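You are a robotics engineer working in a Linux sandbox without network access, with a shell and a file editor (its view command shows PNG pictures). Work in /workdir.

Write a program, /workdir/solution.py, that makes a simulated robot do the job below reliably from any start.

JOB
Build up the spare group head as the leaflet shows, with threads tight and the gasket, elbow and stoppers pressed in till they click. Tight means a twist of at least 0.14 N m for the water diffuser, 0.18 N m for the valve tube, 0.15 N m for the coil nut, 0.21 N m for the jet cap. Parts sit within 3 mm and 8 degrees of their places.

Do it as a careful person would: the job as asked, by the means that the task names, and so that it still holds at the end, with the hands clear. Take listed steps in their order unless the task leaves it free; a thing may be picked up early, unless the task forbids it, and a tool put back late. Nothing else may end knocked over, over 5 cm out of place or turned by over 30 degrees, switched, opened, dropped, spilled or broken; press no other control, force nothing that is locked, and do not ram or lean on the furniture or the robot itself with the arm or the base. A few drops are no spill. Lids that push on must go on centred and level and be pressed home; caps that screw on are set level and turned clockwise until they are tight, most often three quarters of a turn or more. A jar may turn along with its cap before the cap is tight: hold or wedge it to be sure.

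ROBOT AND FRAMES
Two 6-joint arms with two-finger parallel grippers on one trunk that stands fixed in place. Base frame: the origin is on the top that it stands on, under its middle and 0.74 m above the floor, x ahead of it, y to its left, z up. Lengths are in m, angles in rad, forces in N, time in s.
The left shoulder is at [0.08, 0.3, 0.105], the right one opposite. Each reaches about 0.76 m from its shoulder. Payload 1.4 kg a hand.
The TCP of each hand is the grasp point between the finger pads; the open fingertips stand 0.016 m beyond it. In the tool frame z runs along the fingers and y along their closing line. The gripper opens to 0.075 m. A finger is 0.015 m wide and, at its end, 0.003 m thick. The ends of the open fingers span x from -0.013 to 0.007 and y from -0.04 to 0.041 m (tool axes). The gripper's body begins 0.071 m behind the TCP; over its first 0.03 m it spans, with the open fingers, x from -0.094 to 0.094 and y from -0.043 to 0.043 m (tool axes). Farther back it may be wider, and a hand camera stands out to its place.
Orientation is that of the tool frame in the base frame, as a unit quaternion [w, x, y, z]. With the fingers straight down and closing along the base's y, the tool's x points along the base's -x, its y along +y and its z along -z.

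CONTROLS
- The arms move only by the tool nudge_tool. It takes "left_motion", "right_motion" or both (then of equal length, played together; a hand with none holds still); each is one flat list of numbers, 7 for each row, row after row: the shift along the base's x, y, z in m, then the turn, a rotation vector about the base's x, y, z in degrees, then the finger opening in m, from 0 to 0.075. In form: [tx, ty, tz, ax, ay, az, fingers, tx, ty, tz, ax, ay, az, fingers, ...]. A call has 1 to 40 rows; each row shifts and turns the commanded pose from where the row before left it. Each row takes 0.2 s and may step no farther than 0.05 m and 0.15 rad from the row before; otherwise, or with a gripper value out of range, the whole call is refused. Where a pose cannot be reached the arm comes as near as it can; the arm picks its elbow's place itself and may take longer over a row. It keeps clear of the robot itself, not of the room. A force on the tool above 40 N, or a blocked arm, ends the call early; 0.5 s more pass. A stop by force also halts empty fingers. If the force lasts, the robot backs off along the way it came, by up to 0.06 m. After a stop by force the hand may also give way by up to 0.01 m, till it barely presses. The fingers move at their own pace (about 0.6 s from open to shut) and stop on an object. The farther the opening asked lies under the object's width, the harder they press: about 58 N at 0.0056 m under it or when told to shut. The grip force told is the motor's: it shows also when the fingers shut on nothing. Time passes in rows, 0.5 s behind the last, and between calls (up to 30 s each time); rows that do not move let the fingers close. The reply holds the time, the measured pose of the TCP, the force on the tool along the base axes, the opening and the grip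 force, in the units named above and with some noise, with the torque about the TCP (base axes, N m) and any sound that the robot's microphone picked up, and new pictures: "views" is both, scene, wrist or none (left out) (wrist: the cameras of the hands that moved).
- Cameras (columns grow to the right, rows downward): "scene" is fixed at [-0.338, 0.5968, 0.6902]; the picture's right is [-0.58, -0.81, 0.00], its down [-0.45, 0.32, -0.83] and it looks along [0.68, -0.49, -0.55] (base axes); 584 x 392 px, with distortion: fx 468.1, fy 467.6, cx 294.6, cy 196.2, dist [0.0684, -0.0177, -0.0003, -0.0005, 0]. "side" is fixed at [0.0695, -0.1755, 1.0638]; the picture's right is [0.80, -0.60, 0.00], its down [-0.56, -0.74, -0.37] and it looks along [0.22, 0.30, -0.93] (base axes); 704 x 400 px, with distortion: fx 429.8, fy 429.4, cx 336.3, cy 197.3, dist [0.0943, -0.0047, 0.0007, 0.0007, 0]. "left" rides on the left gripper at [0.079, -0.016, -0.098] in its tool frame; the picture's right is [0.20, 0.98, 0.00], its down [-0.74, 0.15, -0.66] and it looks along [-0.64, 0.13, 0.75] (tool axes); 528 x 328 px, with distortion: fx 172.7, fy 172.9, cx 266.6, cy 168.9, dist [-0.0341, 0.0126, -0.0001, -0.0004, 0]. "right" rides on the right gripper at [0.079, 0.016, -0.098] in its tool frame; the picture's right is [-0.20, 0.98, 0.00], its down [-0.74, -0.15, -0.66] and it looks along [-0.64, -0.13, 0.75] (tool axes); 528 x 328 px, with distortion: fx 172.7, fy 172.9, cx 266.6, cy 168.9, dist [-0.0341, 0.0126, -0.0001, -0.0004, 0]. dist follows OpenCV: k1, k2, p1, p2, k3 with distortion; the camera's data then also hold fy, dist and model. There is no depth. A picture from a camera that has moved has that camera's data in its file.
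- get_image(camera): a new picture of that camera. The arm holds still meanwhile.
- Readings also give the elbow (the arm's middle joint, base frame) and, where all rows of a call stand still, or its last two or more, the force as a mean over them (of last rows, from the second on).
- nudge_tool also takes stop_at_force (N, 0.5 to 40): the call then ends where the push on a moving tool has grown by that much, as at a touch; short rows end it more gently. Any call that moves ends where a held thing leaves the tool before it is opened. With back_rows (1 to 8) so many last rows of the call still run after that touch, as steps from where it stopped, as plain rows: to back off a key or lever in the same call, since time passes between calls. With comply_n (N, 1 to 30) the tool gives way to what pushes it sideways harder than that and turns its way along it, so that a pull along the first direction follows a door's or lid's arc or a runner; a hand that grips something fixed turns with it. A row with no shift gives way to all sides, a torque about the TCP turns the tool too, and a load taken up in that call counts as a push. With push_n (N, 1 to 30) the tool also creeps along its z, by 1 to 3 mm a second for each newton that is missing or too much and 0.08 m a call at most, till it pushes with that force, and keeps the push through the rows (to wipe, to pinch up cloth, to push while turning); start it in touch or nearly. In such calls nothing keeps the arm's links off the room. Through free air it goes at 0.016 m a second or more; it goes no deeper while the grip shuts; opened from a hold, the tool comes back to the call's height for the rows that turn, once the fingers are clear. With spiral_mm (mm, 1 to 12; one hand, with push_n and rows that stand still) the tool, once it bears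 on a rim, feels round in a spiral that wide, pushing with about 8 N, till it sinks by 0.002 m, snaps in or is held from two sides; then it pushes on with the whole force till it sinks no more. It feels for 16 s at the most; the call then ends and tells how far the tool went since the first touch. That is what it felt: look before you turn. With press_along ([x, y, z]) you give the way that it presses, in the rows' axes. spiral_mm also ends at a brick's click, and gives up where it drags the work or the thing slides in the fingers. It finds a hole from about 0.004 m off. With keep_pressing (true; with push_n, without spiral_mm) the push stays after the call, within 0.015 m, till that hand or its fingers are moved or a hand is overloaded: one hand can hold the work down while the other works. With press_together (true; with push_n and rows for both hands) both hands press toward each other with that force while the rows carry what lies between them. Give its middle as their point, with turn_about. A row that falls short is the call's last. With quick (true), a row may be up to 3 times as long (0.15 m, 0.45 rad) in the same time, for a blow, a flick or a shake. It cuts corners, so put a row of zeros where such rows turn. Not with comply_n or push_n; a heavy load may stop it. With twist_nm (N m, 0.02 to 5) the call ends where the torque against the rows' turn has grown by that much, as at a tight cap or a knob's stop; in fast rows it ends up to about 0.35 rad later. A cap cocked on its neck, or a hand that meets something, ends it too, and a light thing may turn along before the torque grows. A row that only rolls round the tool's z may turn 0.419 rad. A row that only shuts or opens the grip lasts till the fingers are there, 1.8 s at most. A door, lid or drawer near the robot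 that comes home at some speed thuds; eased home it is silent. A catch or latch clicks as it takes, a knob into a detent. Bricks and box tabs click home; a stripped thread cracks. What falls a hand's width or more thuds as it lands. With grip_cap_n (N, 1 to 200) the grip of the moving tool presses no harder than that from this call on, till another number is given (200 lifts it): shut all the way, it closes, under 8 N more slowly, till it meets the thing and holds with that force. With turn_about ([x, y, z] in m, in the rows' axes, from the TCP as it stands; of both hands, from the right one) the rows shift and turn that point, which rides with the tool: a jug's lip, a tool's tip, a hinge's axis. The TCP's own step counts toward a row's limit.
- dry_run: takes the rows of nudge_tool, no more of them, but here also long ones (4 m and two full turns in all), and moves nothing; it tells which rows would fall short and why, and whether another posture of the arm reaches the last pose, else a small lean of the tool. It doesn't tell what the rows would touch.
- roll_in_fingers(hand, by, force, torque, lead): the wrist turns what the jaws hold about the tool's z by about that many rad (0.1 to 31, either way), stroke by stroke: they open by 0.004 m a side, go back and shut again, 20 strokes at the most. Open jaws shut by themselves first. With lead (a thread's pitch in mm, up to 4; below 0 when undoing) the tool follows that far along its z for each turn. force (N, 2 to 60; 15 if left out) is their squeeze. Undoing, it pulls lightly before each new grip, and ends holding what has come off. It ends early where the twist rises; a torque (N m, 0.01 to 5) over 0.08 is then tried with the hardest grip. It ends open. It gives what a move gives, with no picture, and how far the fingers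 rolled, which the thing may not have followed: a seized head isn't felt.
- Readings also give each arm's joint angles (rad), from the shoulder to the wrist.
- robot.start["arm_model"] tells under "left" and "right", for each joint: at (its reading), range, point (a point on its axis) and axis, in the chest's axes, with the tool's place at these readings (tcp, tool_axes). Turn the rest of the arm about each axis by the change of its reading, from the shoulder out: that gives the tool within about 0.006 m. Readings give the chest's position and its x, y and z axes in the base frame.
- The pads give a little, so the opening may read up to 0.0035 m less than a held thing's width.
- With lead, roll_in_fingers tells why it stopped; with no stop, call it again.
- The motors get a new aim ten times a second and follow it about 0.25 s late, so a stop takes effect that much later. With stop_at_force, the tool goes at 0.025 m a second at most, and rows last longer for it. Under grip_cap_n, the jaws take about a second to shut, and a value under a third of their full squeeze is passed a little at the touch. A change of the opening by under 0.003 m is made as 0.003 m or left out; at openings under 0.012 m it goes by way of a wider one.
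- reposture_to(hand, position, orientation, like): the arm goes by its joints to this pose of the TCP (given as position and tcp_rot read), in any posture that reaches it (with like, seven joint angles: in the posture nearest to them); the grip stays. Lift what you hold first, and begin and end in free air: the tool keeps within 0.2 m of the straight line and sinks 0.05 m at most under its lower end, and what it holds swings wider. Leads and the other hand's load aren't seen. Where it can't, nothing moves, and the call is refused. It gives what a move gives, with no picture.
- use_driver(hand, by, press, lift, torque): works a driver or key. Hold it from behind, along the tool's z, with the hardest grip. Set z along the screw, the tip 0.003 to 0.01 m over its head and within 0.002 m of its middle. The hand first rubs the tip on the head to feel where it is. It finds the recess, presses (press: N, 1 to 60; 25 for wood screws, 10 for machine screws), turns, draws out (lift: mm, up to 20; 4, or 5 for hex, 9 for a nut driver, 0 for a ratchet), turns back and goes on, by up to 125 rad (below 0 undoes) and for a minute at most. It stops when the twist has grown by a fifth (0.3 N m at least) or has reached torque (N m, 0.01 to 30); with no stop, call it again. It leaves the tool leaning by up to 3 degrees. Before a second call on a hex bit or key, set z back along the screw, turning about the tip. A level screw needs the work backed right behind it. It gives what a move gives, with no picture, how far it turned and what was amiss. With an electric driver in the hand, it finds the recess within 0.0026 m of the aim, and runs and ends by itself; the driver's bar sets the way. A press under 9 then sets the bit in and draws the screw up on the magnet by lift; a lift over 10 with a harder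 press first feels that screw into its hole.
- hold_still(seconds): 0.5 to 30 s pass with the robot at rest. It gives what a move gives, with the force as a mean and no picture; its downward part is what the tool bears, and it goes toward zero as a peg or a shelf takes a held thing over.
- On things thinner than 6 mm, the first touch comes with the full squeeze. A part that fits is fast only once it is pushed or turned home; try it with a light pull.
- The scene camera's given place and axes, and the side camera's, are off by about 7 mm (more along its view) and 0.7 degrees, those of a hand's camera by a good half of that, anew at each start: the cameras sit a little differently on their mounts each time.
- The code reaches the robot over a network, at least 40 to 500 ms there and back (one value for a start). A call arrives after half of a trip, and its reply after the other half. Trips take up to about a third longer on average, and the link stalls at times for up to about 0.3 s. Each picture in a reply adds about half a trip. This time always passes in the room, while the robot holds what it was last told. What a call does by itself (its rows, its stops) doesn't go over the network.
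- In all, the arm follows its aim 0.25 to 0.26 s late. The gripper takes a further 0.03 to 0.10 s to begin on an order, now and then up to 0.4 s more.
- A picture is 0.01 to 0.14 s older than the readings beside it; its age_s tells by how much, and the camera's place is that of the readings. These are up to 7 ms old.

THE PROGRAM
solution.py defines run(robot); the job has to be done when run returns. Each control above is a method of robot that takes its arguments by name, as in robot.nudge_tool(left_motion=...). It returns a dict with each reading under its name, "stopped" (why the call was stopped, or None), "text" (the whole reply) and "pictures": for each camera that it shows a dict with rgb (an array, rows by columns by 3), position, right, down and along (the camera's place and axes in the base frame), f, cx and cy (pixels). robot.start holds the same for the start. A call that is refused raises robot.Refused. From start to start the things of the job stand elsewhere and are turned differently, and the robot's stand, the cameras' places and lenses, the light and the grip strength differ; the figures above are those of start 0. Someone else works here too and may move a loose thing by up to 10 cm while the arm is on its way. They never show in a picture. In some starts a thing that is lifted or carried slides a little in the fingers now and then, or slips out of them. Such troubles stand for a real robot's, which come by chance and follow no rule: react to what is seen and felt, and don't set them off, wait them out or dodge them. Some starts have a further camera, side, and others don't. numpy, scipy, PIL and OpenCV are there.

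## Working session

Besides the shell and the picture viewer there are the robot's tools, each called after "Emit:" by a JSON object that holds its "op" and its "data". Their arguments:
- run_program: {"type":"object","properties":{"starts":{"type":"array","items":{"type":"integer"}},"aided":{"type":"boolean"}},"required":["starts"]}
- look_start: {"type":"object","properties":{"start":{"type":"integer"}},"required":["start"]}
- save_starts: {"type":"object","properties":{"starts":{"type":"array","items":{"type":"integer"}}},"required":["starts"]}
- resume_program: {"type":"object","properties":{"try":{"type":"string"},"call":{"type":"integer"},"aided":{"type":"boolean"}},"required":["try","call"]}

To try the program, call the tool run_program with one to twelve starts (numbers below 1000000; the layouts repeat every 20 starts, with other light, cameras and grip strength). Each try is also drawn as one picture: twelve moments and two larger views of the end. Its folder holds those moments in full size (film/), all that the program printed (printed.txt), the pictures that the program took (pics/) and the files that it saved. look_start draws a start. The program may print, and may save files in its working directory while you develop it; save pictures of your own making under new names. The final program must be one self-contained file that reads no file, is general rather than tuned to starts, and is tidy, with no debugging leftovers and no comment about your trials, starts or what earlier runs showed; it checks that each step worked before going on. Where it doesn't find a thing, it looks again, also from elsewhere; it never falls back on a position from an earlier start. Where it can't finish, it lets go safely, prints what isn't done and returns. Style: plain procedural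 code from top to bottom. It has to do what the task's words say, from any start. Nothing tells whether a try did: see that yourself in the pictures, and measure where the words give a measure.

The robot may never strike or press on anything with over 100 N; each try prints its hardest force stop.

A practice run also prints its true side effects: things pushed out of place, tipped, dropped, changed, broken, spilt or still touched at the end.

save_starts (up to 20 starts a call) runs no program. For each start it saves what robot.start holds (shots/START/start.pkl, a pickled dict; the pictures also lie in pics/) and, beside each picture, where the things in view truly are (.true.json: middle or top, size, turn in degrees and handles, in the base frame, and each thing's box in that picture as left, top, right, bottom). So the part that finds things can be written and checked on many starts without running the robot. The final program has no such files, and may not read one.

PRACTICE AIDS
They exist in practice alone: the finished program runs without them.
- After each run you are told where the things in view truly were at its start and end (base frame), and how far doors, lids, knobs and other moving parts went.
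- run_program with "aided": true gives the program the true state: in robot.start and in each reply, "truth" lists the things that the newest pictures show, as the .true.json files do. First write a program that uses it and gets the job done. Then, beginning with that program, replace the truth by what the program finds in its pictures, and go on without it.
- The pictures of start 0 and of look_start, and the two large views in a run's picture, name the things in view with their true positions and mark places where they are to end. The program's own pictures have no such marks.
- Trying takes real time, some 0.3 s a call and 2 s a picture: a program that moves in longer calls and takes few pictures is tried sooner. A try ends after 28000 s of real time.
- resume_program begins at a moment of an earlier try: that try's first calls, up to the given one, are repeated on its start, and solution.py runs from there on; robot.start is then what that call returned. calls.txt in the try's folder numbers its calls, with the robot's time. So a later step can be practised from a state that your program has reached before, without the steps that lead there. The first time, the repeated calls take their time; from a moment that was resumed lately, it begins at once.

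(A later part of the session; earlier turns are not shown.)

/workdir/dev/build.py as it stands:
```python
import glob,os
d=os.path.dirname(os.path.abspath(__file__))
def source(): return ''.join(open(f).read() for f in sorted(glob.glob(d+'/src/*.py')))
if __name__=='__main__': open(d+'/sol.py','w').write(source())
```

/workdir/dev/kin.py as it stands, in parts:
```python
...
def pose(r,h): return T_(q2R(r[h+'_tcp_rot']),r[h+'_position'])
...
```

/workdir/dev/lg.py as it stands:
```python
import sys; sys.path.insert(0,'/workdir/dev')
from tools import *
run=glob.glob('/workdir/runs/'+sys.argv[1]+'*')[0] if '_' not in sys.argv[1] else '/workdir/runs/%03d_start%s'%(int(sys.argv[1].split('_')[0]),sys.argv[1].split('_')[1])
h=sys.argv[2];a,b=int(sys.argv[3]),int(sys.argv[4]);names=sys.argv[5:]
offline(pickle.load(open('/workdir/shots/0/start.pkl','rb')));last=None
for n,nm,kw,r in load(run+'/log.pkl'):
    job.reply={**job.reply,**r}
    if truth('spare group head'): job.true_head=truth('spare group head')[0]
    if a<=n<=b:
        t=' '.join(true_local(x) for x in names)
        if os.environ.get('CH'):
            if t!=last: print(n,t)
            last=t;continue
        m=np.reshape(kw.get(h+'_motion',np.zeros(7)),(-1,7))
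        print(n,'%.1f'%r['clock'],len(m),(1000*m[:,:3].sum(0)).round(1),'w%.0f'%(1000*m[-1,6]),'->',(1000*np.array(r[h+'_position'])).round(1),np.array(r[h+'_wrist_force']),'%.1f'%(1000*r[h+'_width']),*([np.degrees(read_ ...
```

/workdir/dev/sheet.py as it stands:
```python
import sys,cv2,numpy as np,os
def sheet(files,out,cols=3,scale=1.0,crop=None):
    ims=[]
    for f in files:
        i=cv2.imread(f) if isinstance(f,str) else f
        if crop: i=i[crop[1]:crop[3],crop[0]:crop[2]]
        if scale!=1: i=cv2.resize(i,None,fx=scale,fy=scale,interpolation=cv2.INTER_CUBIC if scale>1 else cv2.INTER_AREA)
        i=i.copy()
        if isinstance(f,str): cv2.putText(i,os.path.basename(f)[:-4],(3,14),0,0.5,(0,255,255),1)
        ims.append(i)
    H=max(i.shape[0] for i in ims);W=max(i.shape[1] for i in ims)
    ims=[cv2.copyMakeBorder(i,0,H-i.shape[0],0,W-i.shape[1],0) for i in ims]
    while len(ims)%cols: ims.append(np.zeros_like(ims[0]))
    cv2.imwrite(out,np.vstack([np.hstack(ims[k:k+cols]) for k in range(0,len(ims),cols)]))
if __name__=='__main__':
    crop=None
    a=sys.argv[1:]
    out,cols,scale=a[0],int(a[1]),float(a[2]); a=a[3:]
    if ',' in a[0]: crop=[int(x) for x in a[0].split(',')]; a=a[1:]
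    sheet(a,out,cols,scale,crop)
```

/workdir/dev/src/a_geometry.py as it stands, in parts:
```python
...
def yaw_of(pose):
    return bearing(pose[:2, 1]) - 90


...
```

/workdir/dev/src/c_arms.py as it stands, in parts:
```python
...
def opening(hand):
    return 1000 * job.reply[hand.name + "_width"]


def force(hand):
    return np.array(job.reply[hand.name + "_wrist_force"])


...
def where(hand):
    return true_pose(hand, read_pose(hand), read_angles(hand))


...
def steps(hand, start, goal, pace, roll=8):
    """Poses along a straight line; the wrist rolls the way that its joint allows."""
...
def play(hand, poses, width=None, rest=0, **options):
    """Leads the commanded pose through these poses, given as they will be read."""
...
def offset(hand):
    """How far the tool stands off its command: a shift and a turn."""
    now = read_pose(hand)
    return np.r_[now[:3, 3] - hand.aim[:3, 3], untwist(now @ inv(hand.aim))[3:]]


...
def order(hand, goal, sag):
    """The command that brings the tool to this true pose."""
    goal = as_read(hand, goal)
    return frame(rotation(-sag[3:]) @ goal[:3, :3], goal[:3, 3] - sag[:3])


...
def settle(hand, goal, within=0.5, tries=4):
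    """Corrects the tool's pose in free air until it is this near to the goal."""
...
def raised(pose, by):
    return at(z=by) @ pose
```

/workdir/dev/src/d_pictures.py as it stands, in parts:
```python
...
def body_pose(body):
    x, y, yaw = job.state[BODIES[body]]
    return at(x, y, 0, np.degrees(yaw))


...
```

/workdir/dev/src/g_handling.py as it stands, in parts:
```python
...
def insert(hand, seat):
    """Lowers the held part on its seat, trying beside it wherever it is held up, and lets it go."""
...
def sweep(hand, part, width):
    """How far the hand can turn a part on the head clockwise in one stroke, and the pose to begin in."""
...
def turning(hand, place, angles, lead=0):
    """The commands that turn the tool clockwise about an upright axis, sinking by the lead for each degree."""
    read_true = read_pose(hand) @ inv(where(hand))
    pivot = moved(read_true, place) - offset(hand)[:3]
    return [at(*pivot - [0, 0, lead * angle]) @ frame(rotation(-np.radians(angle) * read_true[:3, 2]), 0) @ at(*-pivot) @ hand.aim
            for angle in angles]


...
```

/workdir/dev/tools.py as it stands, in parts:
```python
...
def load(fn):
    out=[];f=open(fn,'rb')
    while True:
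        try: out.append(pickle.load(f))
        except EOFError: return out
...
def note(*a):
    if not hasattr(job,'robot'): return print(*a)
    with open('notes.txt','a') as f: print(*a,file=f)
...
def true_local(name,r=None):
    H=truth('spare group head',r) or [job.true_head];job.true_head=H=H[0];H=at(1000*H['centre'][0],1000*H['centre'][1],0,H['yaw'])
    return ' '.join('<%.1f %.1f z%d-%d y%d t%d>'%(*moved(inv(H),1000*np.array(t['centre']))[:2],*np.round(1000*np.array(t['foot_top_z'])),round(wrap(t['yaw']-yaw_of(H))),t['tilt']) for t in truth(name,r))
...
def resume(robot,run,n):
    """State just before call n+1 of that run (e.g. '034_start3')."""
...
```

```bash
cd /workdir; python - <<'EOF'
import sys; sys.path.insert(0,'/workdir/dev')
from tools import *
for k in (1,2,5):
    L=load('runs/034_start%d/log.pkl'%k)
    for i,(n,nm,kw,r) in enumerate(L):
        if r.get('stopped') and 'torque' in r['text'].split('stopped')[1][:200]+'torque' and 'twist_nm' in kw:
            h='left' if 'left_motion' in kw else 'right';out=[]
            for j in range(i-1,i+3):
                m=np.reshape(L[j][2].get(h+'_motion',np.zeros(7)),(-1,7));out.append('dz%.1f z%.1f F%.1f M%.2f'%(1000*m[:,2].sum(),1000*L[j][3][h+'_position'][2],L[j][3][h+'_wrist_force'][2],L[j][3][h+'_wrist_torque'][2]))
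            print(k,n,' | '.join(out))
print(L[i][3]['text'][:0],[r['stopped'] for _,_,_,r in L if r.get('stopped')][-1])
EOF
awk '/STEP water/,/DONE water/' runs/034_start5/notes.txt | grep -E "stroke|tighten" | sed -e 's/  */ /g; s/\[ /[/g' | cut -c1-130 | head -12
```

```text
1 74 dz0.0 z72.7 F1.0 M0.00 | dz-0.8 z69.6 F-0.8 M-0.17 | dz2.5 z69.8 F0.2 M-0.08 | dz0.0 z70.0 F-0.8 M0.12
1 285 dz0.0 z74.7 F0.6 M-0.04 | dz-0.8 z74.5 F-0.5 M-0.13 | dz0.9 z74.5 F0.0 M-0.13 | dz0.0 z74.5 F0.4 M0.04
1 426 dz0.0 z73.0 F-0.5 M-0.04 | dz-0.8 z70.3 F1.5 M-0.06 | dz15.0 z70.5 F-8.2 M-0.05 | dz0.0 z70.8 F-6.3 M0.08
1 438 dz0.0 z78.7 F-0.7 M0.01 | dz-0.9 z75.5 F-0.1 M0.02 | dz2.1 z75.7 F0.5 M0.02 | dz-0.0 z75.8 F-0.2 M0.29
1 591 dz0.0 z121.6 F-1.0 M0.06 | dz-0.9 z121.3 F0.6 M-0.02 | dz6.5 z121.8 F-5.8 M-0.01 | dz0.0 z121.9 F-3.9 M0.10
2 87 dz0.0 z67.0 F0.5 M-0.01 | dz-0.8 z67.7 F-0.1 M-0.11 | dz3.3 z67.9 F-2.2 M-0.15 | dz-0.0 z68.1 F-0.9 M0.16
2 289 dz0.0 z72.1 F-1.2 M0.02 | dz-0.8 z72.1 F0.7 M-0.07 | dz2.2 z72.3 F-0.8 M-0.07 | dz-0.0 z72.2 F-0.1 M0.22
2 432 dz0.0 z65.5 F0.6 M-0.07 | dz-0.8 z66.0 F-0.2 M-0.17 | dz15.0 z67.1 F-9.6 M-0.14 | dz-0.0 z67.5 F-5.9 M0.10
2 583 dz0.0 z118.5 F0.4 M0.07 | dz-0.9 z119.5 F-0.6 M-0.05 | dz-0.1 z119.4 F0.5 M0.02 | dz-0.0 z119.4 F2.2 M0.17
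5 131 dz0.0 z64.2 F0.4 M-0.01 | dz-0.2 z64.1 F0.2 M-0.17 | dz-2.1 z63.9 F1.0 M-0.01 | dz-0.0 z64.0 F1.8 M0.18
5 339 dz0.0 z79.7 F-0.7 M0.01 | dz-0.8 z77.7 F-0.5 M-0.19 | dz0.6 z77.8 F0.3 M-0.09 | dz-0.0 z77.9 F0.3 M0.14
5 481 dz0.0 z67.1 F0.1 M0.03 | dz-0.8 z67.4 F0.8 M-0.02 | dz15.0 z67.7 F-9.4 M-0.01 | dz-0.0 z67.8 F-7.9 M0.13
5 501 dz0.0 z71.8 F-0.8 M-0.02 | dz-0.8 z71.3 F-0.3 M-0.09 | dz1.0 z71.5 F0.3 M-0.13 | dz0.0 z71.3 F-0.5 M0.12
5 653 dz0.0 z124.2 F-0.1 M0.04 | dz-0.9 z122.9 F-0.3 M-0.05 | dz-0.0 z122.9 F0.2 M-0.05 | dz0.0 z122.8 F0.2 M0.13
 stopped in row 16 (right hand): the torque grew by the amount asked; the commanded pose is now the measured one
 stroke 52 left 0 75 [-0.9 -1.3 0.2] 28.7 [0.23, 0.15, 0.03] <-72.3 -0.5 z48-59 y123 t0> 
 stroke 56 left 68 75 [-0.6 -1. -0.3] 28.1 [-0.24, -0.08, 0.06] <-72.3 -0.5 z47-59 y56 t0> 
 stroke 61 left 135 75 [1.4 1. -1.3] 28.4 [-0.1, -0.16, 0.08] <-72.3 -0.5 z47-59 y-11 t0> 
 stroke 66 left 203 75 [-0.1 -0.2 -0.4] 28.7 [0.09, -0.07, 0.06] <-72.3 -0.5 z47-59 y-78 t0> 
 stroke 72 left 270 75 [1.1 0.4 -0.3] 28.7 [0.02, -0.16, 0.02] <-72.3 -0.5 z47-58 y-145 t0> 
 stroke 78 left 338 75 [0.2 -0.3 0. ] 28.4 [0.28, 0.07, 0.05] <-72.3 -0.5 z47-58 y147 t0> 
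 stroke 82 left 405 75 [1.1 0.1 -0.1] 28.4 [0.05, -0.25, -0.02] <-72.3 -0.5 z46-58 y80 t0> 
 stroke 88 left 473 75 [-0.6 -0.2 -0.1] 28.7 [-0.16, -0.2, 0.01] <-72.3 -0.5 z46-58 y12 t0> 
 stroke 95 left 540 75 [0.5 0.1 -0.1] 28.7 [0.21, 0.01, 0.06] <-72.3 -0.5 z46-57 y-56 t0> 
 stroke 102 left 608 75 [-0.9 -0.4 0.5] 28.1 [-0.06, -0.08, 0.04] <-72.3 -0.5 z46-57 y-124 t0> 
 stroke 107 left 676 75 [0. -0.2 0.3] 28.4 [0.08, -0.06, 0.03] <-72.3 -0.5 z45-57 y170 t0> 
 stroke 112 left 743 75 [0.6 0.6 -0.3] 28.7 [0.06, -0.09, 0.04] <-72.3 -0.5 z45-57 y102 t0> 
```

```bash
cd /workdir; for k in 0 1 2 3 4 5; do awk -v k=$k '/^STEP/{n=$3; o=""} /^  open/{o=$(NF-1)} /^  stroke/{s=$0; sub(/^[^<]*</,"",s); split(s,a," "); y=a[4]} /tighten/{s=$0; sub(/^[^<]*</,"",s); split(s,a," "); t=$0; sub(/<.*/,"",t); gsub(/  */," ",t); print k,n,"from",o,"stop",y,"end",a[4],t}' runs/034_start$k/notes.txt; done | sort -k2,2
```

```text
0 cap from y-40 stop y-45 end y-46  tighten [0. 0.46 0.5 ] 
1 cap from y-20 stop y-21 end y-25  tighten [0. 0.04 0.35 0.51 0.59] 
2 cap from y-171 stop y-172 end y-177  tighten [0. 0.22 0.27 0.41 0.48 0.55] 
5 cap from y-141 stop y-143 end y-147  tighten [0. 0.14 0.33 0.44 0.52] 
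0 diffuser from y40 stop y48 end y39  tighten [0. 0.22 0.19 0.22 0.2 0.3 0.38 0.53] 
1 diffuser from y-117 stop y-113 end y-118  tighten [0. 0.12 0.16 0.2 0.31 0.32 0.21 0.16 0.27 0.52 0.59] 
2 diffuser from y126 stop y133 end y125  tighten [0. 0.16 0.21 0.2 0.21 0.44 0.43] 
3 diffuser from y74 stop y81 end y74  tighten [0. 0.14 0.16 0.13 0.24 0.18 0.34 0.53 0.66] 
4 diffuser from y-162 stop y-155 end y-162  tighten [0. 0.11 0.19 0.25 0.31 0.44 0.38] 
5 diffuser from y-168 stop y-163 end y-169  tighten [0. 0.18 0.21 0.19 0.39 0.45] 
1 nut from y-31 stop y-39 end y-55  tighten [0. 0.1 0.19 0.27 0.28 0.33 0.36 0.37 0.42 0.47] 
2 nut from y-138 stop y-148 end y-154  tighten [0. 0.17 0.33 0.4 0.44] 
5 nut from y-62 stop y-68 end y-82  tighten [0. 0.13 0.21 0.26 0.33 0.36 0.36 0.49 0.45] 
1 tube from y-70 stop y-74 end y-76  tighten [0. 0.29 0.51 0.6 ] 
1 tube from y-70 stop y48 end y39  tighten [0. 0.08 0.17 0.15 0.15 0.17] 
2 tube from y152 stop y160 end y152  tighten [0. 0.1 0.28 0.22 0.25 0.26 0.4 0.48 0.62] 
5 tube from y-170 stop y-51 end y-62  tighten [0. 0.12 0.15 0.22 0.25 0.3 0.37 0.43 0.5 ] 
5 tube from y-170 stop y18 end y7  tighten [0. 0.13 0.13 0.13 0.19 0.19] 
```

```bash
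cd /workdir; CH=1 python dev/lg.py 34_1 right 424 692 "valve tube" "solenoid coil" "valve seal" | awk '{k=$4" "$5" "$10" "$15} l!=k{print $1,k} {l=k}' | tail -32 | tr '\n' '|'; echo; CH=1 python dev/lg.py 34_5 right 478 692 "valve tube" "valve seal" | awk '{k=$4" "$5" "$9" "$10" "$11} l!=k{print $1,k} {l=k}' | tail -32 | tr '\n' '|'; grep -h -i "went\|moving\|thread" runs/034_start1/printed.txt | head
```

```text
424 z52-121 y156 y-63 y-34|425 z52-121 y155 y-63 y-34|426 z51-120 y48 y-63 y-142|429 z51-120 y45 y-63 y-145|430 z51-120 y43 y-63 y-147|431 z51-120 y41 y-63 y-149|432 z51-120 y39 y-63 y-151|437 z51-120 y38 y-63 y-151|438 z51-120 y-74 y-63 y-152|442 z51-120 y-76 y-63 y-152|451 z51-120 y-76 y-64 y-152|456 z51-120 y-76 y-1 y-152|470 z51-120 y-76 y0 y-152|471 z51-120 y-76 y-1 y-152|591 z51-120 y-81 y-6 y-152|595 z51-120 y-81 y-7 y-152|596 z51-120 y-82 y-8 y-152|597 z51-120 y-83 y-9 y-153|599 z51-120 y-84 y-10 y-153|600 z51-120 y-85 y-11 y-153|601 z51-120 y-86 y-12 y-153|
478 z53-122 y37 z48-53 y-153 t3>|481 z53-122 y18 z48-53 y-172 t3>|482 z53-122 y18 z48-53 y-171 t4>|483 z53-122 y16 z48-53 y-173 t4>|484 z53-122 y14 z48-53 y-175 t4>|485 z53-122 y12 z48-53 y-177 t4>|486 z53-122 y9 z48-53 y-180 t4>|487 z53-122 y7 z48-53 y178 t4>|494 z52-121 y143 z48-52 y177 t1>|501 z51-120 y-51 z48-51 y177 t0>|504 z51-120 y-53 z48-51 y177 t0>|505 z51-120 y-55 z48-51 y176 t0>|506 z51-120 y-57 z48-51 y176 t0>|507 z51-120 y-58 z48-51 y176 t0>|508 z51-120 y-59 z48-51 y176 t0>|509 z51-120 y-61 z48-51 y176 t0>|510 z51-120 y-62 z48-51 y176 t0>|656 z51-120 y-63 z48-51 y176 t0>|658 z51-120 y-63 z48-51 y175 t0>|659 z51-120 y-64 z48-51 y175 t0>|661 z51-120 y-65 z48-51 y175 t0>|662 z51-120 y-66 z48-51 y175 t0>|
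```

```bash
cd /workdir; python dev/lg.py 34_1 left 433 443 "valve tube" | cut -c1-120; cat > solution.py <<'EOF'
import sys; sys.path.insert(0,'/workdir/dev')
from tools import *
def run(robot):
    resume(robot,'034_start1',443);hand=job.left;how=LEAFLET[9]
    part=SimpleNamespace(name=how.name,how=how,pose=body_pose('head')@how.seat);job.current=part
    del job.added[-4:]
    hand.sag=offset(hand)
    def st(tag): note(tag,job.robot.n,job.reply['left_wrist_torque'],force(hand),round(yaw_of(where(hand)),1),round(opening(hand),1),true_local('valve tube'))
    plan=sweep(hand,part,37)
    play(hand,steps(hand,hand.aim,order(hand,raised(plan.start,2),hand.sag),40,22),37);settle(hand,raised(plan.start,1),1,3);st('start')
    play(hand,[],0,rest=5,grip_cap_n=200);st('grip')
    for i in range(24):
        play(hand,turning(hand,part.pose[:3,3],[2]),rest=2);st('turn')
        m=job.reply['left_wrist_torque'][2]
        if m>.4 and not hasattr(job,'held_once'):
            job.held_once=1
            for j in range(3): play(hand,[],rest=20);st('hold')
        if m>.75: break
    for i in range(24):
        play(hand,turning(hand,part.pose[:3,3],[-2.5]),rest=2);st('back')
EOF
```

```text
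433 902.1 2 [0. 0. 0.] w37 -> [251.9 -56.5  76.7] [ 0.  1. -1.] 37.4 <8.1 -0.4 z51-120 y39 t0> 
434 906.3 16 [ 6.6 -2.8  9.9] w37 -> [259.3 -60.2  93.4] [0.5 0.3 0.1] 37.4 <8.1 -0.4 z51-120 y39 t0> 
435 907.6 2 [ -0.2   3.9 -14.2] w37 -> [257.8 -55.9  78.8] [ 0.4 -2.   0.9] 37.4 <8.1 -0.4 z51-120 y39 t0> 
436 908.6 1 [ 1.3 -0.4  0.4] w37 -> [259.  -56.6  78.8] [ 1.2 -1.4  0.7] 37.4 <8.1 -0.4 z51-120 y39 t0> 
437 910.7 5 [0. 0. 0.] w0 -> [259.3 -57.1  78.7] [ 0.8  0.1 -0.7] 25.5 <8.1 -0.4 z51-120 y38 t0> 
438 914.7 28 [ 0.1  1.5 -0.9] w0 -> [251.1 -55.4  75.5] [ 0.8  0.3 -0.1] 25.3 <8.1 -0.4 z51-120 y-74 t0> stopped in row 
439 915.8 1 [0.  0.  2.1] w0 -> [250.9 -55.1  75.7] [-0.3  0.4  0.5] 25.3 <8.1 -0.4 z51-120 y-74 t0> 
440 917.1 2 [ 0.  0. -0.] w0 -> [250.4 -55.7  75.8] [ 0.1 -0.8 -0.2] 25.3 <8.1 -0.4 z51-120 y-74 t0> 
441 918.4 2 [ 0.  0. -0.] w0 -> [250.1 -55.6  75.8] [-0.9  0.1  0.6] 25.3 <8.1 -0.4 z51-120 y-74 t0> 
442 919.7 2 [ 0.   0.1 -0. ] w0 -> [250.1 -55.7  75.8] [-2.4 -0.3  0.2] 25.3 <8.1 -0.4 z51-120 y-76 t0> 
443 920.8 1 [-0.4 -1.2  0.3] w0 -> [251.7 -55.4  75.7] [ 2.7 -3.1  1.3] 25.3 <8.1 -0.4 z51-120 y-76 t0> 
```

Emit:
{"op": "resume_program", "data": {"try": "034_start1", "call": 443, "aided": true}}

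```text
start 1: the program ran to its end; ended at 1015 s after 55 calls; force stops 0; side effects: group tube is still touched; picture: runs/036_start1/film.png
truly, at the start (base frame, m): spare group head middle [0.255, -0.044, 0.028], turned -27.0 degrees; shower cup middle [0.253, 0.337, 0.016], turned -90.0 degrees; valve seal middle [0.243, 0.26, 0.02], turned -90.0 degrees; valve plunger middle [0.314, 0.407, 0.014], turned 174.0 degrees; solenoid coil middle [0.354, 0.225, 0.024], turned -90.0 degrees; coil washer middle [0.246, -0.217, 0.019], turned -90.0 degrees; flow jet middle [0.336, -0.378, 0.017], turned 26.0 degrees; jet strainer middle [0.262, -0.445, 0.011], turned -147.0 degrees; copper ring middle [0.356, -0.28, 0.019], turned -90.0 degrees; water diffuser middle [0.246, 0.203, 0.012], turned -90.0 degrees; blue gasket middle [0.343, 0.333, 0.01], turned -90.0 degrees; valve tube middle [0.301, 0.2, 0.041], turned -90.0 degrees; coil nut middle [0.301, -0.217, 0.011], turned -90.0 degrees; drain elbow middle [0.358, -0.217, 0.017], turned -90.0 degrees; jet cap middle [0.307, -0.32, 0.019], turned -103.0 degrees; red stopper middle [0.233, -0.315, 0.016], turned 109.0 degrees
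truly, at the end (base frame, m): spare group head middle [0.255, -0.044, 0.028], turned -27.0 degrees; shower cup middle [0.19, -0.012, 0.05], turned -167.0 degrees; valve seal middle [0.262, -0.048, 0.05], turned 180.0 degrees; valve plunger middle [0.262, -0.048, 0.062], turned 125.0 degrees; solenoid coil middle [0.354, 0.225, 0.024], turned -90.0 degrees; coil washer middle [0.246, -0.217, 0.019], turned -90.0 degrees; copper ring middle [0.312, -0.073, 0.049], turned -107.0 degrees; water diffuser middle [0.191, -0.011, 0.05], turned -145.0 degrees; blue gasket middle [0.191, -0.011, 0.046], turned -177.0 degrees; valve tube middle [0.262, -0.048, 0.086], turned -52.0 degrees; coil nut middle [0.301, -0.217, 0.011], turned -90.0 degrees; drain elbow middle [0.358, -0.217, 0.017], turned -90.0 degrees; jet cap middle [0.312, -0.073, 0.063], turned -51.0 degrees; red stopper middle [0.233, -0.315, 0.016], turned 109.0 degrees; red stopper middle [0.339, -0.44, 0.01], turned 131.0 degrees; red napkin middle [0.264, -0.583, 0.018], its own corners [[0.197, -0.5, 0.005], [0.176, -0.66, 0.005], [0.356, -0.644, 0.005], [0.324, -0.499, 0.005]], 33% lying open
```

```bash
cd /workdir; grep -E "^(start|grip|turn|hold|back)" runs/036_start1/notes.txt | sed -e 's/  */ /g; s/\[ /[/g; s/<.* y/y/; s/ t0>//' | cut -c1-90 | awk '{printf "%s%s",$0,(NR%2?" || ":"\n")}'
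```

```text
start 446 [0.05, -0.02, 0.0] [-1.6 2.5 -0.5] -105.0 37.4 y-76 || grip 447 [0.01, -0.03, 0.01] [0.4 0.4 -0.4] -105.2 25.7 y-76
turn 448 [0.09, 0.2, 0.17] [1.3 -0.4 1.2] -105.9 25.7 y-76 || turn 449 [-0.09, -0.19, 0.28] [-0.3 0.2 0.5] -106.9 25.7 y-76
turn 450 [-0.03, -0.19, 0.2] [-0.4 -0.3 0.5] -109.1 25.5 y-76 || turn 451 [-0.04, -0.15, 0.16] [-0.4 1.2 0.3] -111.5 25.5 y-76
turn 452 [0.0, 0.02, 0.12] [0.7 -0.8 -0.1] -113.6 25.3 y-76 || turn 453 [0.0, 0.07, 0.19] [0.3 -0.6 1. ] -115.3 25.3 y-76
turn 454 [-0.06, -0.1, 0.28] [0.3 0. 0.7] -116.7 25.3 y-76 || turn 455 [-0.01, 0.01, 0.37] [0.2 0.3 1. ] -118.2 25.3 y-76
turn 456 [-0.22, -0.17, 0.45] [-1.1 0.6 0.4] -119.4 25.3 y-76 || hold 457 [-0.26, -0.27, 0.34] [-0.5 0.7 -0.9] -119.9 25.3 y-77
hold 458 [-0.27, -0.23, 0.31] [0.3 0.7 0.4] -120.1 25.3 y-77 || hold 459 [-0.25, -0.18, 0.23] [0.2 0.5 -0.6] -120.5 25.3 y-77
turn 460 [-0.31, -0.24, 0.49] [-0.7 1.4 0. ] -121.2 25.3 y-77 || turn 461 [-0.28, -0.24, 0.61] [-1.7 0.1 -0.3] -122.5 25.3 y-77
turn 462 [-0.28, -0.23, 0.64] [-0.6 0.3 0.8] -123.9 25.3 y-78 || turn 463 [-0.26, -0.24, 0.6] [-2.3 0.5 0.6] -126.2 25.5 y-78
turn 464 [-0.29, -0.22, 0.53] [-0.5 -0.6 -0.4] -129.0 25.7 y-78 || turn 465 [-0.05, -0.03, 0.48] [0.6 0.1 0.8] -131.4 25.7 y-78
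turn 466 [-0.11, -0.12, 0.4] [-0.3 0. 0.2] -133.8 25.7 y-79 || turn 467 [-0.23, -0.19, 0.37] [-0.1 1.1 0. ] -136.0 25.7 y-79
turn 468 [-0.23, -0.12, 0.3] [1. 0.3 0.3] -137.9 25.7 y-79 || turn 469 [-0.23, -0.18, 0.21] [-0.4 0.2 0.6] -140.5 25.7 y-79
turn 470 [-0.19, -0.13, 0.19] [0.1 2. 0.1] -143.0 25.5 y-79 || turn 471 [-0.16, -0.15, 0.07] [-0.3 1.8 -0.5] -145.8 25.3 y-79
turn 472 [-0.16, -0.06, 0.09] [0. 2.2 -0.5] -147.6 25.3 y-79 || turn 473 [-0.19, -0.17, 0.22] [-0.4 1.8 0. ] -149.2 25.3 y-79
turn 474 [-0.13, -0.1, 0.31] [0.5 0.7 -0.3] -150.3 25.3 y-79 || back 475 [0.14, 0.07, 0.1] [0.6 0.2 1.1] -150.1 25.3 y-79
back 476 [0.07, -0.02, -0.12] [1.1 -0.6 0. ] -149.7 25.3 y-79 || back 477 [0.33, 0.21, -0.35] [0.9 -0.2 -1. ] -148.7 25.3 y-79
back 478 [0.29, 0.26, -0.46] [0.8 -0.6 -0.2] -147.2 25.3 y-78 || back 479 [0.3, 0.25, -0.54] [2. -1.7 -0.9] -145.1 25.3 y-78
back 480 [0.3, 0.31, -0.52] [2.2 -0.5 0. ] -142.7 25.3 y-75 || back 481 [0.31, 0.32, -0.41] [2.1 -0.4 0.3] -139.5 25.3 y-72
back 482 [0.33, 0.3, -0.25] [1.4 0.2 0.2] -136.1 25.3 y-69 || back 483 [0.23, 0.25, -0.12] [1.2 -0.3 -0.3] -132.6 25.3 y-65
back 484 [0.17, 0.23, -0.05] [0.7 -0.3 0. ] -129.7 25.3 y-62 || back 485 [-0.05, -0.15, -0.04] [-0.2 2. 1.1] -126.2 25.3 y-59
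back 486 [-0.07, -0.15, -0.01] [-0.1 0.6 -0.1] -123.7 25.3 y-56 || back 487 [0.08, 0.21, -0.07] [0.6 0.4 0.2] -121.7 25.3 y-54
back 488 [0.04, -0.02, -0.03] [-0.2 1. -0.1] -118.9 25.3 y-51 || back 489 [-0.05, -0.12, -0.03] [-0.7 0.6 -0.1] -116.1 25.3 y-48
back 490 [0.05, 0.11, -0.05] [2.6 -1. 0. ] -113.9 25.3 y-45 || back 491 [0.12, 0.17, -0.02] [0.6 -0.1 0.6] -111.6 25.3 y-43
back 492 [0.01, 0.1, -0.02] [0. -0.1 1.2] -109.0 25.3 y-40 || back 493 [0.05, 0.15, -0.01] [0.5 -0.6 0.2] -106.6 25.3 y-38
back 494 [-0.02, -0.02, -0.06] [0.2 1.9 -0.5] -104.1 25.3 y-36 || back 495 [0.03, -0.02, -0.05] [0.1 0.7 -0.5] -101.5 25.3 y-33
back 496 [0.08, 0.1, -0.06] [0.5 0.2 -0.2] -98.8 25.3 y-30 || back 497 [-0.01, -0.08, -0.01] [-0.9 0.4 0.6] -96.6 25.3 y-28
back 498 [-0.01, -0.13, -0.03] [0.2 0.7 0.2] -94.2 25.3 y-25 || 
```

```bash
cd /workdir/dev; ls -la . src; wc -l src/*; cat build.py; cat tools.py
```

```text
.:
total 376
drwxr-xr-x 6 agent agent  4096 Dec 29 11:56 .
drwxr-xr-x 7 agent agent  4096 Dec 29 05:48 ..
drwxr-xr-x 2 agent agent  4096 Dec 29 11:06 __pycache__
-rw-r--r-- 1 agent agent  1744 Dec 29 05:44 ba.py
-rw-r--r-- 1 agent agent  1113 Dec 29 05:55 ba3.pkl
-rw-r--r-- 1 agent agent  4952 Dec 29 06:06 bigba.py
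-rwxr-xr-x 1 agent agent   188 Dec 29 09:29 both.sh
-rw-r--r-- 1 agent agent   210 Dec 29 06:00 build.py
-rw-r--r-- 1 agent agent  1088 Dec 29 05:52 cal.py
-rw-r--r-- 1 agent agent  1460 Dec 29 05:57 crops.py
-rw-r--r-- 1 agent agent  1964 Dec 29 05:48 devlib.py
-rw-r--r-- 1 agent agent  3730 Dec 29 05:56 fing.pkl
-rw-r--r-- 1 agent agent  1074 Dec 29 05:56 fing.py
-rw-r--r-- 1 agent agent  3171 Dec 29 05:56 fing2.py
-rw-r--r-- 1 agent agent  2771 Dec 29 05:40 kin.py
-rw-r--r-- 1 agent agent  1057 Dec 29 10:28 lg.py
-rw-r--r-- 1 agent agent   774 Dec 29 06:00 m1.py
-rw-r--r-- 1 agent agent 54582 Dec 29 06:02 m2.pkl
-rw-r--r-- 1 agent agent  5745 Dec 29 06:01 m2.py
-rw-r--r-- 1 agent agent  5636 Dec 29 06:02 m3.py
-rw-r--r-- 1 agent agent  1843 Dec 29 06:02 m4.py
-rw-r--r-- 1 agent agent 54894 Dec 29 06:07 m5.pkl
-rw-r--r-- 1 agent agent  5617 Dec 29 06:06 m5.py
-rwxr-xr-x 1 agent agent   177 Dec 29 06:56 n.sh
-rwxr-xr-x 1 agent agent   353 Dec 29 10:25 s.sh
-rw-r--r-- 1 agent agent   982 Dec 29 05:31 sheet.py
drwxr-xr-x 2 agent agent  4096 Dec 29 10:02 src
drwxr-xr-x 2 agent agent  4096 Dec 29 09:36 src_old1
drwxr-xr-x 2 agent agent  4096 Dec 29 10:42 src_old2
-rw-r--r-- 1 agent agent  1009 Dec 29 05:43 t1.py
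-rw-r--r-- 1 agent agent   502 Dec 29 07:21 t10.py
-rw-r--r-- 1 agent agent   847 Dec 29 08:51 t11.py
-rw-r--r-- 1 agent agent   545 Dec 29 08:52 t12.py
-rw-r--r-- 1 agent agent   657 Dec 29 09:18 t13.py
-rw-r--r-- 1 agent agent   823 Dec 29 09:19 t14.py
-rw-r--r-- 1 agent agent   264 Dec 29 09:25 t15.py
-rw-r--r-- 1 agent agent  1261 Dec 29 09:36 t16.py
-rw-r--r-- 1 agent agent   496 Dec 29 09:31 t17.py
-rw-r--r-- 1 agent agent   310 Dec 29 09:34 t18.py
-rw-r--r-- 1 agent agent  2167 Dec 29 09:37 t19.py
-rw-r--r-- 1 agent agent   689 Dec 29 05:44 t2.py
-rw-r--r-- 1 agent agent   233 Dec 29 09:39 t20.py
-rw-r--r-- 1 agent agent   563 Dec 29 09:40 t21.py
-rw-r--r-- 1 agent agent  1199 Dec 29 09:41 t22.py
-rw-r--r-- 1 agent agent   963 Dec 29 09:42 t23.py
-rw-r--r-- 1 agent agent  1566 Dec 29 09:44 t24.py
-rw-r--r-- 1 agent agent  1473 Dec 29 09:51 t25.py
-rw-r--r-- 1 agent agent   375 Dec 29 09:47 t26.py
-rw-r--r-- 1 agent agent  1024 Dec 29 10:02 t27.py
-rw-r--r-- 1 agent agent  1598 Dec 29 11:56 t28.py
-rw-r--r-- 1 agent agent  1949 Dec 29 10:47 t29.py
-rw-r--r-- 1 agent agent  1072 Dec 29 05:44 t3.py
-rw-r--r-- 1 agent agent   693 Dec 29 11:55 t30.py
-rw-r--r-- 1 agent agent  2492 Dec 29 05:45 t4.py
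-rw-r--r-- 1 agent agent  1914 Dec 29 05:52 t5.py
-rw-r--r-- 1 agent agent  1224 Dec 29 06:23 t6.py
-rw-r--r-- 1 agent agent   594 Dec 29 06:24 t7.py
-rw-r--r-- 1 agent agent   911 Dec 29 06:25 t8.py
-rw-r--r-- 1 agent agent   747 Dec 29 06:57 t9.py
-rw-r--r-- 1 agent agent  9028 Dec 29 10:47 tools.py
-rw-r--r-- 1 agent agent  6724 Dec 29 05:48 vis.py

src:
total 116
drwxr-xr-x 2 agent agent  4096 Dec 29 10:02 .
drwxr-xr-x 6 agent agent  4096 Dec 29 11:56 ..
-rw-r--r-- 1 agent agent  6198 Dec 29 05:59 a_geometry.py
-rw-r--r-- 1 agent agent  5588 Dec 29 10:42 b_things.py
-rw-r--r-- 1 agent agent 10291 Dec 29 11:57 c_arms.py
-rw-r--r-- 1 agent agent 14201 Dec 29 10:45 d_pictures.py
-rw-r--r-- 1 agent agent  7836 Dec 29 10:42 e_room.py
-rw-r--r-- 1 agent agent  8778 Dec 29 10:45 f_survey.py
-rw-r--r-- 1 agent agent 11510 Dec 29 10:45 f_tracing.py
-rw-r--r-- 1 agent agent 20887 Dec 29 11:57 g_handling.py
-rw-r--r-- 1 agent agent  4844 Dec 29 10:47 h_job.py
  171 src/a_geometry.py
   83 src/b_things.py
  229 src/c_arms.py
  286 src/d_pictures.py
  154 src/e_room.py
  173 src/f_survey.py
  245 src/f_tracing.py
  417 src/g_handling.py
  115 src/h_job.py
 1873 total
import glob,os
d=os.path.dirname(os.path.abspath(__file__))
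def source(): return ''.join(open(f).read() for f in sorted(glob.glob(d+'/src/*.py')))
if __name__=='__main__': open(d+'/sol.py','w').write(source())
import sys,os,pickle,json,glob,copy
sys.path.insert(0,'/workdir/dev')
import build
for _f in sorted(glob.glob('/workdir/dev/src/*.py')): exec(compile(open(_f).read(),_f,'exec'),globals())
from sheet import sheet
np.set_printoptions(precision=2,suppress=True,linewidth=170)
def load(fn):
    out=[];f=open(fn,'rb')
    while True:
        try: out.append(pickle.load(f))
        except EOFError: return out
def offline(start):
    start_job(SimpleNamespace(start=start));del job.robot;job.left,job.right=job.hands
def view_of(r,h):
    job.reply={**job.reply,**r};return new_view(getattr(job,h),r)
def draw(view,items,scale=3,crop=None,rot=True,label=''):
    im=np.clip(view.image[...,::-1],0,255).astype('u1');x0=y0=0
    if crop is not None:
        x0,y0,x1,y1=[int(v) for v in crop];x0,y0=int(np.clip(x0,-300,528)),int(np.clip(y0,-300,328));x1,y1=x0+int(crop[2]-crop[0]),y0+int(crop[3]-crop[1])
        im=cv2.copyMakeBorder(im,400,400,400,400,0)[y0+400:y1+400,x0+400:x1+400]
    im=cv2.resize(im,None,fx=scale,fy=scale,interpolation=cv2.INTER_CUBIC)
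    for k,it in enumerate(items):
        if isinstance(it,tuple):
            uv=project(view,moved(it[1],outline(view,it[0],it[1],2.5)[:,:3]));uv=uv[nearest(view.free,uv)]
        else: uv=it
        for u in uv:
            if np.abs(u).max()<2500: cv2.circle(im,tuple((((u-[x0,y0]+.5)*scale-.5)*16).astype(int)),12,[(255,0,255),(0,0,255),(0,255,255),(255,255,0)][k%4],-1,cv2.LINE_AA,4)
    if rot: im=cv2.rotate(im,cv2.ROTATE_180)
    if label: cv2.putText(im,label,(2,12),0,.45,(0,255,255),1)
    return im
def around(view,items,point,half=30,size=240,label=''):
    u=project(view,np.array(point,float));return draw(view,items,size/(2*half),(u[0]-half,u[1]-half,u[0]+half,u[1]+half),label=label)
class Logged:
    """Passes calls to the robot and keeps them in log.pkl."""
    def __init__(s,robot,first=0): s.r=robot;s.n=first;s.Refused=robot.Refused;s.start=robot.start;s.put('start',{},robot.start)
    def put(s,name,kw,r):
        r={**r,'pictures':{k:v for k,v in r.get('pictures',{}).items() if name!='start' or k in('left','right')}}
        with open('log.pkl','ab') as f: pickle.dump((s.n,name,kw,r),f)
    def __getattr__(s,name):
        def call(**kw):
            snap(s.n);r=getattr(s.r,name)(**kw);s.n+=1;s.put(name,kw,r)
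            for h in job.hands: h.last_aim=h.aim;h.last_width=h.width
            t=extra_text(r);job.truths=(getattr(job,'truths',[])+[r['truth']])[-1:] if r.get('truth') else getattr(job,'truths',[])
            if t: note(f'  #{s.n} {name}:',t)
            return r
        return call
def extra_text(r): return ' | '.join(l for l in r['text'].split('\n') if not l.startswith(('clock','left_','right_','chest','left joints','right joints','truth','stops so far')))
def note(*a):
    if not hasattr(job,'robot'): return print(*a)
    with open('notes.txt','a') as f: print(*a,file=f)
def checkpoint(name):
    d={k:v for k,v in vars(job).items() if k not in('robot','views')};d['reply']={k:v for k,v in job.reply.items() if k!='pictures'}
    pickle.dump((job.robot.n,d),open(f'cp_{name}.pkl','wb'));note('CHECKPOINT',name,'call',job.robot.n)
def restore(robot,path):
    n,d=pickle.load(open('/workdir/runs/'+path,'rb'));vars(job).update(d);job.robot=Logged(robot,n);job.reply={**job.reply,**robot.start}
def truth(name,r=None):
    t=(r or job.reply).get('truth');t=t.get('things',t) if isinstance(t,dict) else t
    return [x for x in t or [] if x['name']==name]
def show(hand,tag=''):
    W=where(hand);e=untwist(read_pose(hand)@inv(hand.aim))[3:]
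    note(f'#{job.robot.n}',tag,hand.name[0],W[:3,3].round(1),'lag',(read_pose(hand)[:3,3]-hand.aim[:3,3]).round(1),np.degrees(e).round(1),'F',force(hand),'M',job.reply[hand.name+'_wrist_torque'],'w',round(opening(hand),1),job.reply[hand.name+'_grasp_force'])
def save(im,name): cv2.imwrite(name+'.png',im)
DBG=[]
def DEBUG(view,part,found,tag):
    t=truth(part.name);P=found.pose;c=moved(P,[0,0,max(s.high for s in SHAPES[part.name])/2])
    if t: t=min(t,key=lambda t:norm(1000*np.array(t['centre'])-c))
    note(f'  {tag} m{found.match:.2f} n{found.count:.0f}',*(['err',(c-1000*np.array(t['centre'])).round(1),'yaw %.0f tilt %.1f/%d'%(wrap(yaw_of(P)-t['yaw']),tilt_of(P),t['tilt'])] if t else []))
    half=max(s.radius for s in SHAPES[part.name])*1.5+18
    DBG.append(around(view,[(SHAPES[part.name],P)],c,half,260,f'{job.robot.n} {tag} {found.match:.2f}'))
def true_local(name,r=None):
    H=truth('spare group head',r) or [job.true_head];job.true_head=H=H[0];H=at(1000*H['centre'][0],1000*H['centre'][1],0,H['yaw'])
    return ' '.join('<%.1f %.1f z%d-%d y%d t%d>'%(*moved(inv(H),1000*np.array(t['centre']))[:2],*np.round(1000*np.array(t['foot_top_z'])),round(wrap(t['yaw']-yaw_of(H))),t['tilt']) for t in truth(name,r))
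def true_parts(things):
    out=[]
    for t in things:
        if t['name'] in SHAPES:
            P=at(1000*t['centre'][0],1000*t['centre'][1],1000*t['foot_top_z'][0],t['yaw'])
            P=P@at(y={'solenoid coil':5,'drain elbow':-6.5}.get(t['name'],0));out.append(SimpleNamespace(name=t['name'],pose=P))
    return out
def part_named(name,k=0): return [p for p in job.parts if p.name==name][k]

def snap(n):
    d={k:v for k,v in vars(job).items() if k not in('robot','views','heights','ground','bare','truths')};d['reply']={k:v for k,v in job.reply.items() if k!='pictures'}
    with open('snaps.pkl','ab') as f: pickle.dump((n,d),f)
    if hasattr(job,'bare') and not os.path.exists('ground.pkl'): pickle.dump((job.ground,job.bare),open('ground.pkl','wb'))
def survey_log(k):
    """Start, views and true things of a logged survey."""
    log=load((glob.glob('/workdir/runs/03[12]_start%d/log.pkl'%k))[0]);start=log[0][3];offline(start);views=[];T={}
    for n,nm,kw,r in log:
        job.reply={**job.reply,**r}
        for h in('left','right'):
            if h in r['pictures']: views.append(new_view(getattr(job,h),r))
        t=r.get('truth') or [];t=t.get('things',t) if isinstance(t,dict) else t
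        for x in t: T[x['name'],tuple(np.round(x['centre'],2))]=x
    return views,list(T.values())
def VERBOSE(*a): pass
def true_head(T):
    H=[t for t in T if t['name']=='spare group head'][0];return at(1000*H['centre'][0],1000*H['centre'][1],0,H['yaw'])
def calibrated(k):
    views,T=survey_log(k);job.state,job.doubt,job.left.tint,job.right.tint=pickle.load(open(f'/tmp/cal/{k}.pkl','rb'))
    for v in views: aim_view(v)
    return views,T
def local_truth(views,T):
    """True parts, moved into the estimated world by a shift per tray that fits best."""
    parts=true_parts(T);G=body_pose('head')@inv(true_head(T))
    for side in(1,-1):
        own=[p for p in parts if side*(p.pose[1,3]-body_pose('head')[1,3])>0];sh=grid(span(20,1.5),span(20,1.5));tot=0
        for p in own:
            p.pose=G@p.pose
            if p.name in('water diffuser','valve seal','blue gasket','coil nut','coil washer','copper ring'):
                tot=tot+scores(best_views(views,p.pose[:3,3]),SHAPES[p.name],p.pose,[at(*s)@p.pose for s in sh],4)[0]
        for p in own: p.pose=at(*sh[tot.argmax()])@p.pose
    return parts

def FOUND(part,found):
    if hasattr(job,'robot'): note('  found',part.name,middle_of(part).round(),'tilt %.0f merit %.2f'%(tilt_of(part.pose),found.merit))
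def OBSERVED(view,body,found,change,chi):
    note('   obs',body,'m%.2f n%d'%(found.match,found.count),np.r_[change[:3],np.degrees(change[3:])].round(1),'chi %.0f'%chi)
import time,traceback
def STEP(p): job.current=p;note('STEP',p.name,job.robot.n,'clock',job.reply['clock'],time.strftime('%H:%M:%S'))
def DONE(p): note('DONE',p.name,true_local(p.name));flush(8,p.name)
def flush(cols=8,name='end'):
    snap(job.robot.n)
    if DBG: sheet(DBG,'dbg_%03d_%s.png'%(job.robot.n,name.replace(' ','_')),min(cols,len(DBG)))
    DBG.clear()
def my_start(): return int(os.getcwd().split('start')[-1])
def dev_run(robot):
    try: run(Logged(robot))
    except Exception: note('FAILED',traceback.format_exc()[-1200:]);raise
    finally: flush();note('END',job.robot.n,job.reply['clock'],[p.name for p in job.parts])
def resume(robot,run,n):
    """State just before call n+1 of that run (e.g. '034_start3')."""
    run='/workdir/runs/'+run;d=dict(load(run+'/snaps.pkl'))[n];vars(job).update(d)
    job.ground,job.bare=pickle.load(open(run+'/ground.pkl','rb'));job.left,job.right=job.hands
    for p in job.parts: p.how=min([h for h in LEAFLET if h.name==p.name],key=lambda h:abs(h.seat[1,3]-p.how.seat[1,3]))
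    for h in job.hands:
        h.aim,h.width=getattr(h,'last_aim',h.aim),getattr(h,'last_width',h.width)
        if job.reply.get('stopped'): h.aim=read_pose(h)
    if robot: job.robot=Logged(robot,n);job.reply={**job.reply,**robot.start}
def dev_resume(robot,run,n,count=99):
    resume(robot,run,n)
    try:
        for p in list(job.parts)[:count]: STEP(p);fit_part(p);DONE(p)
        finish()
    except Exception: note('FAILED',traceback.format_exc()[-1200:])
    finally: flush();note('END',job.robot.n,job.reply['clock'],[p.name for p in job.parts])
```

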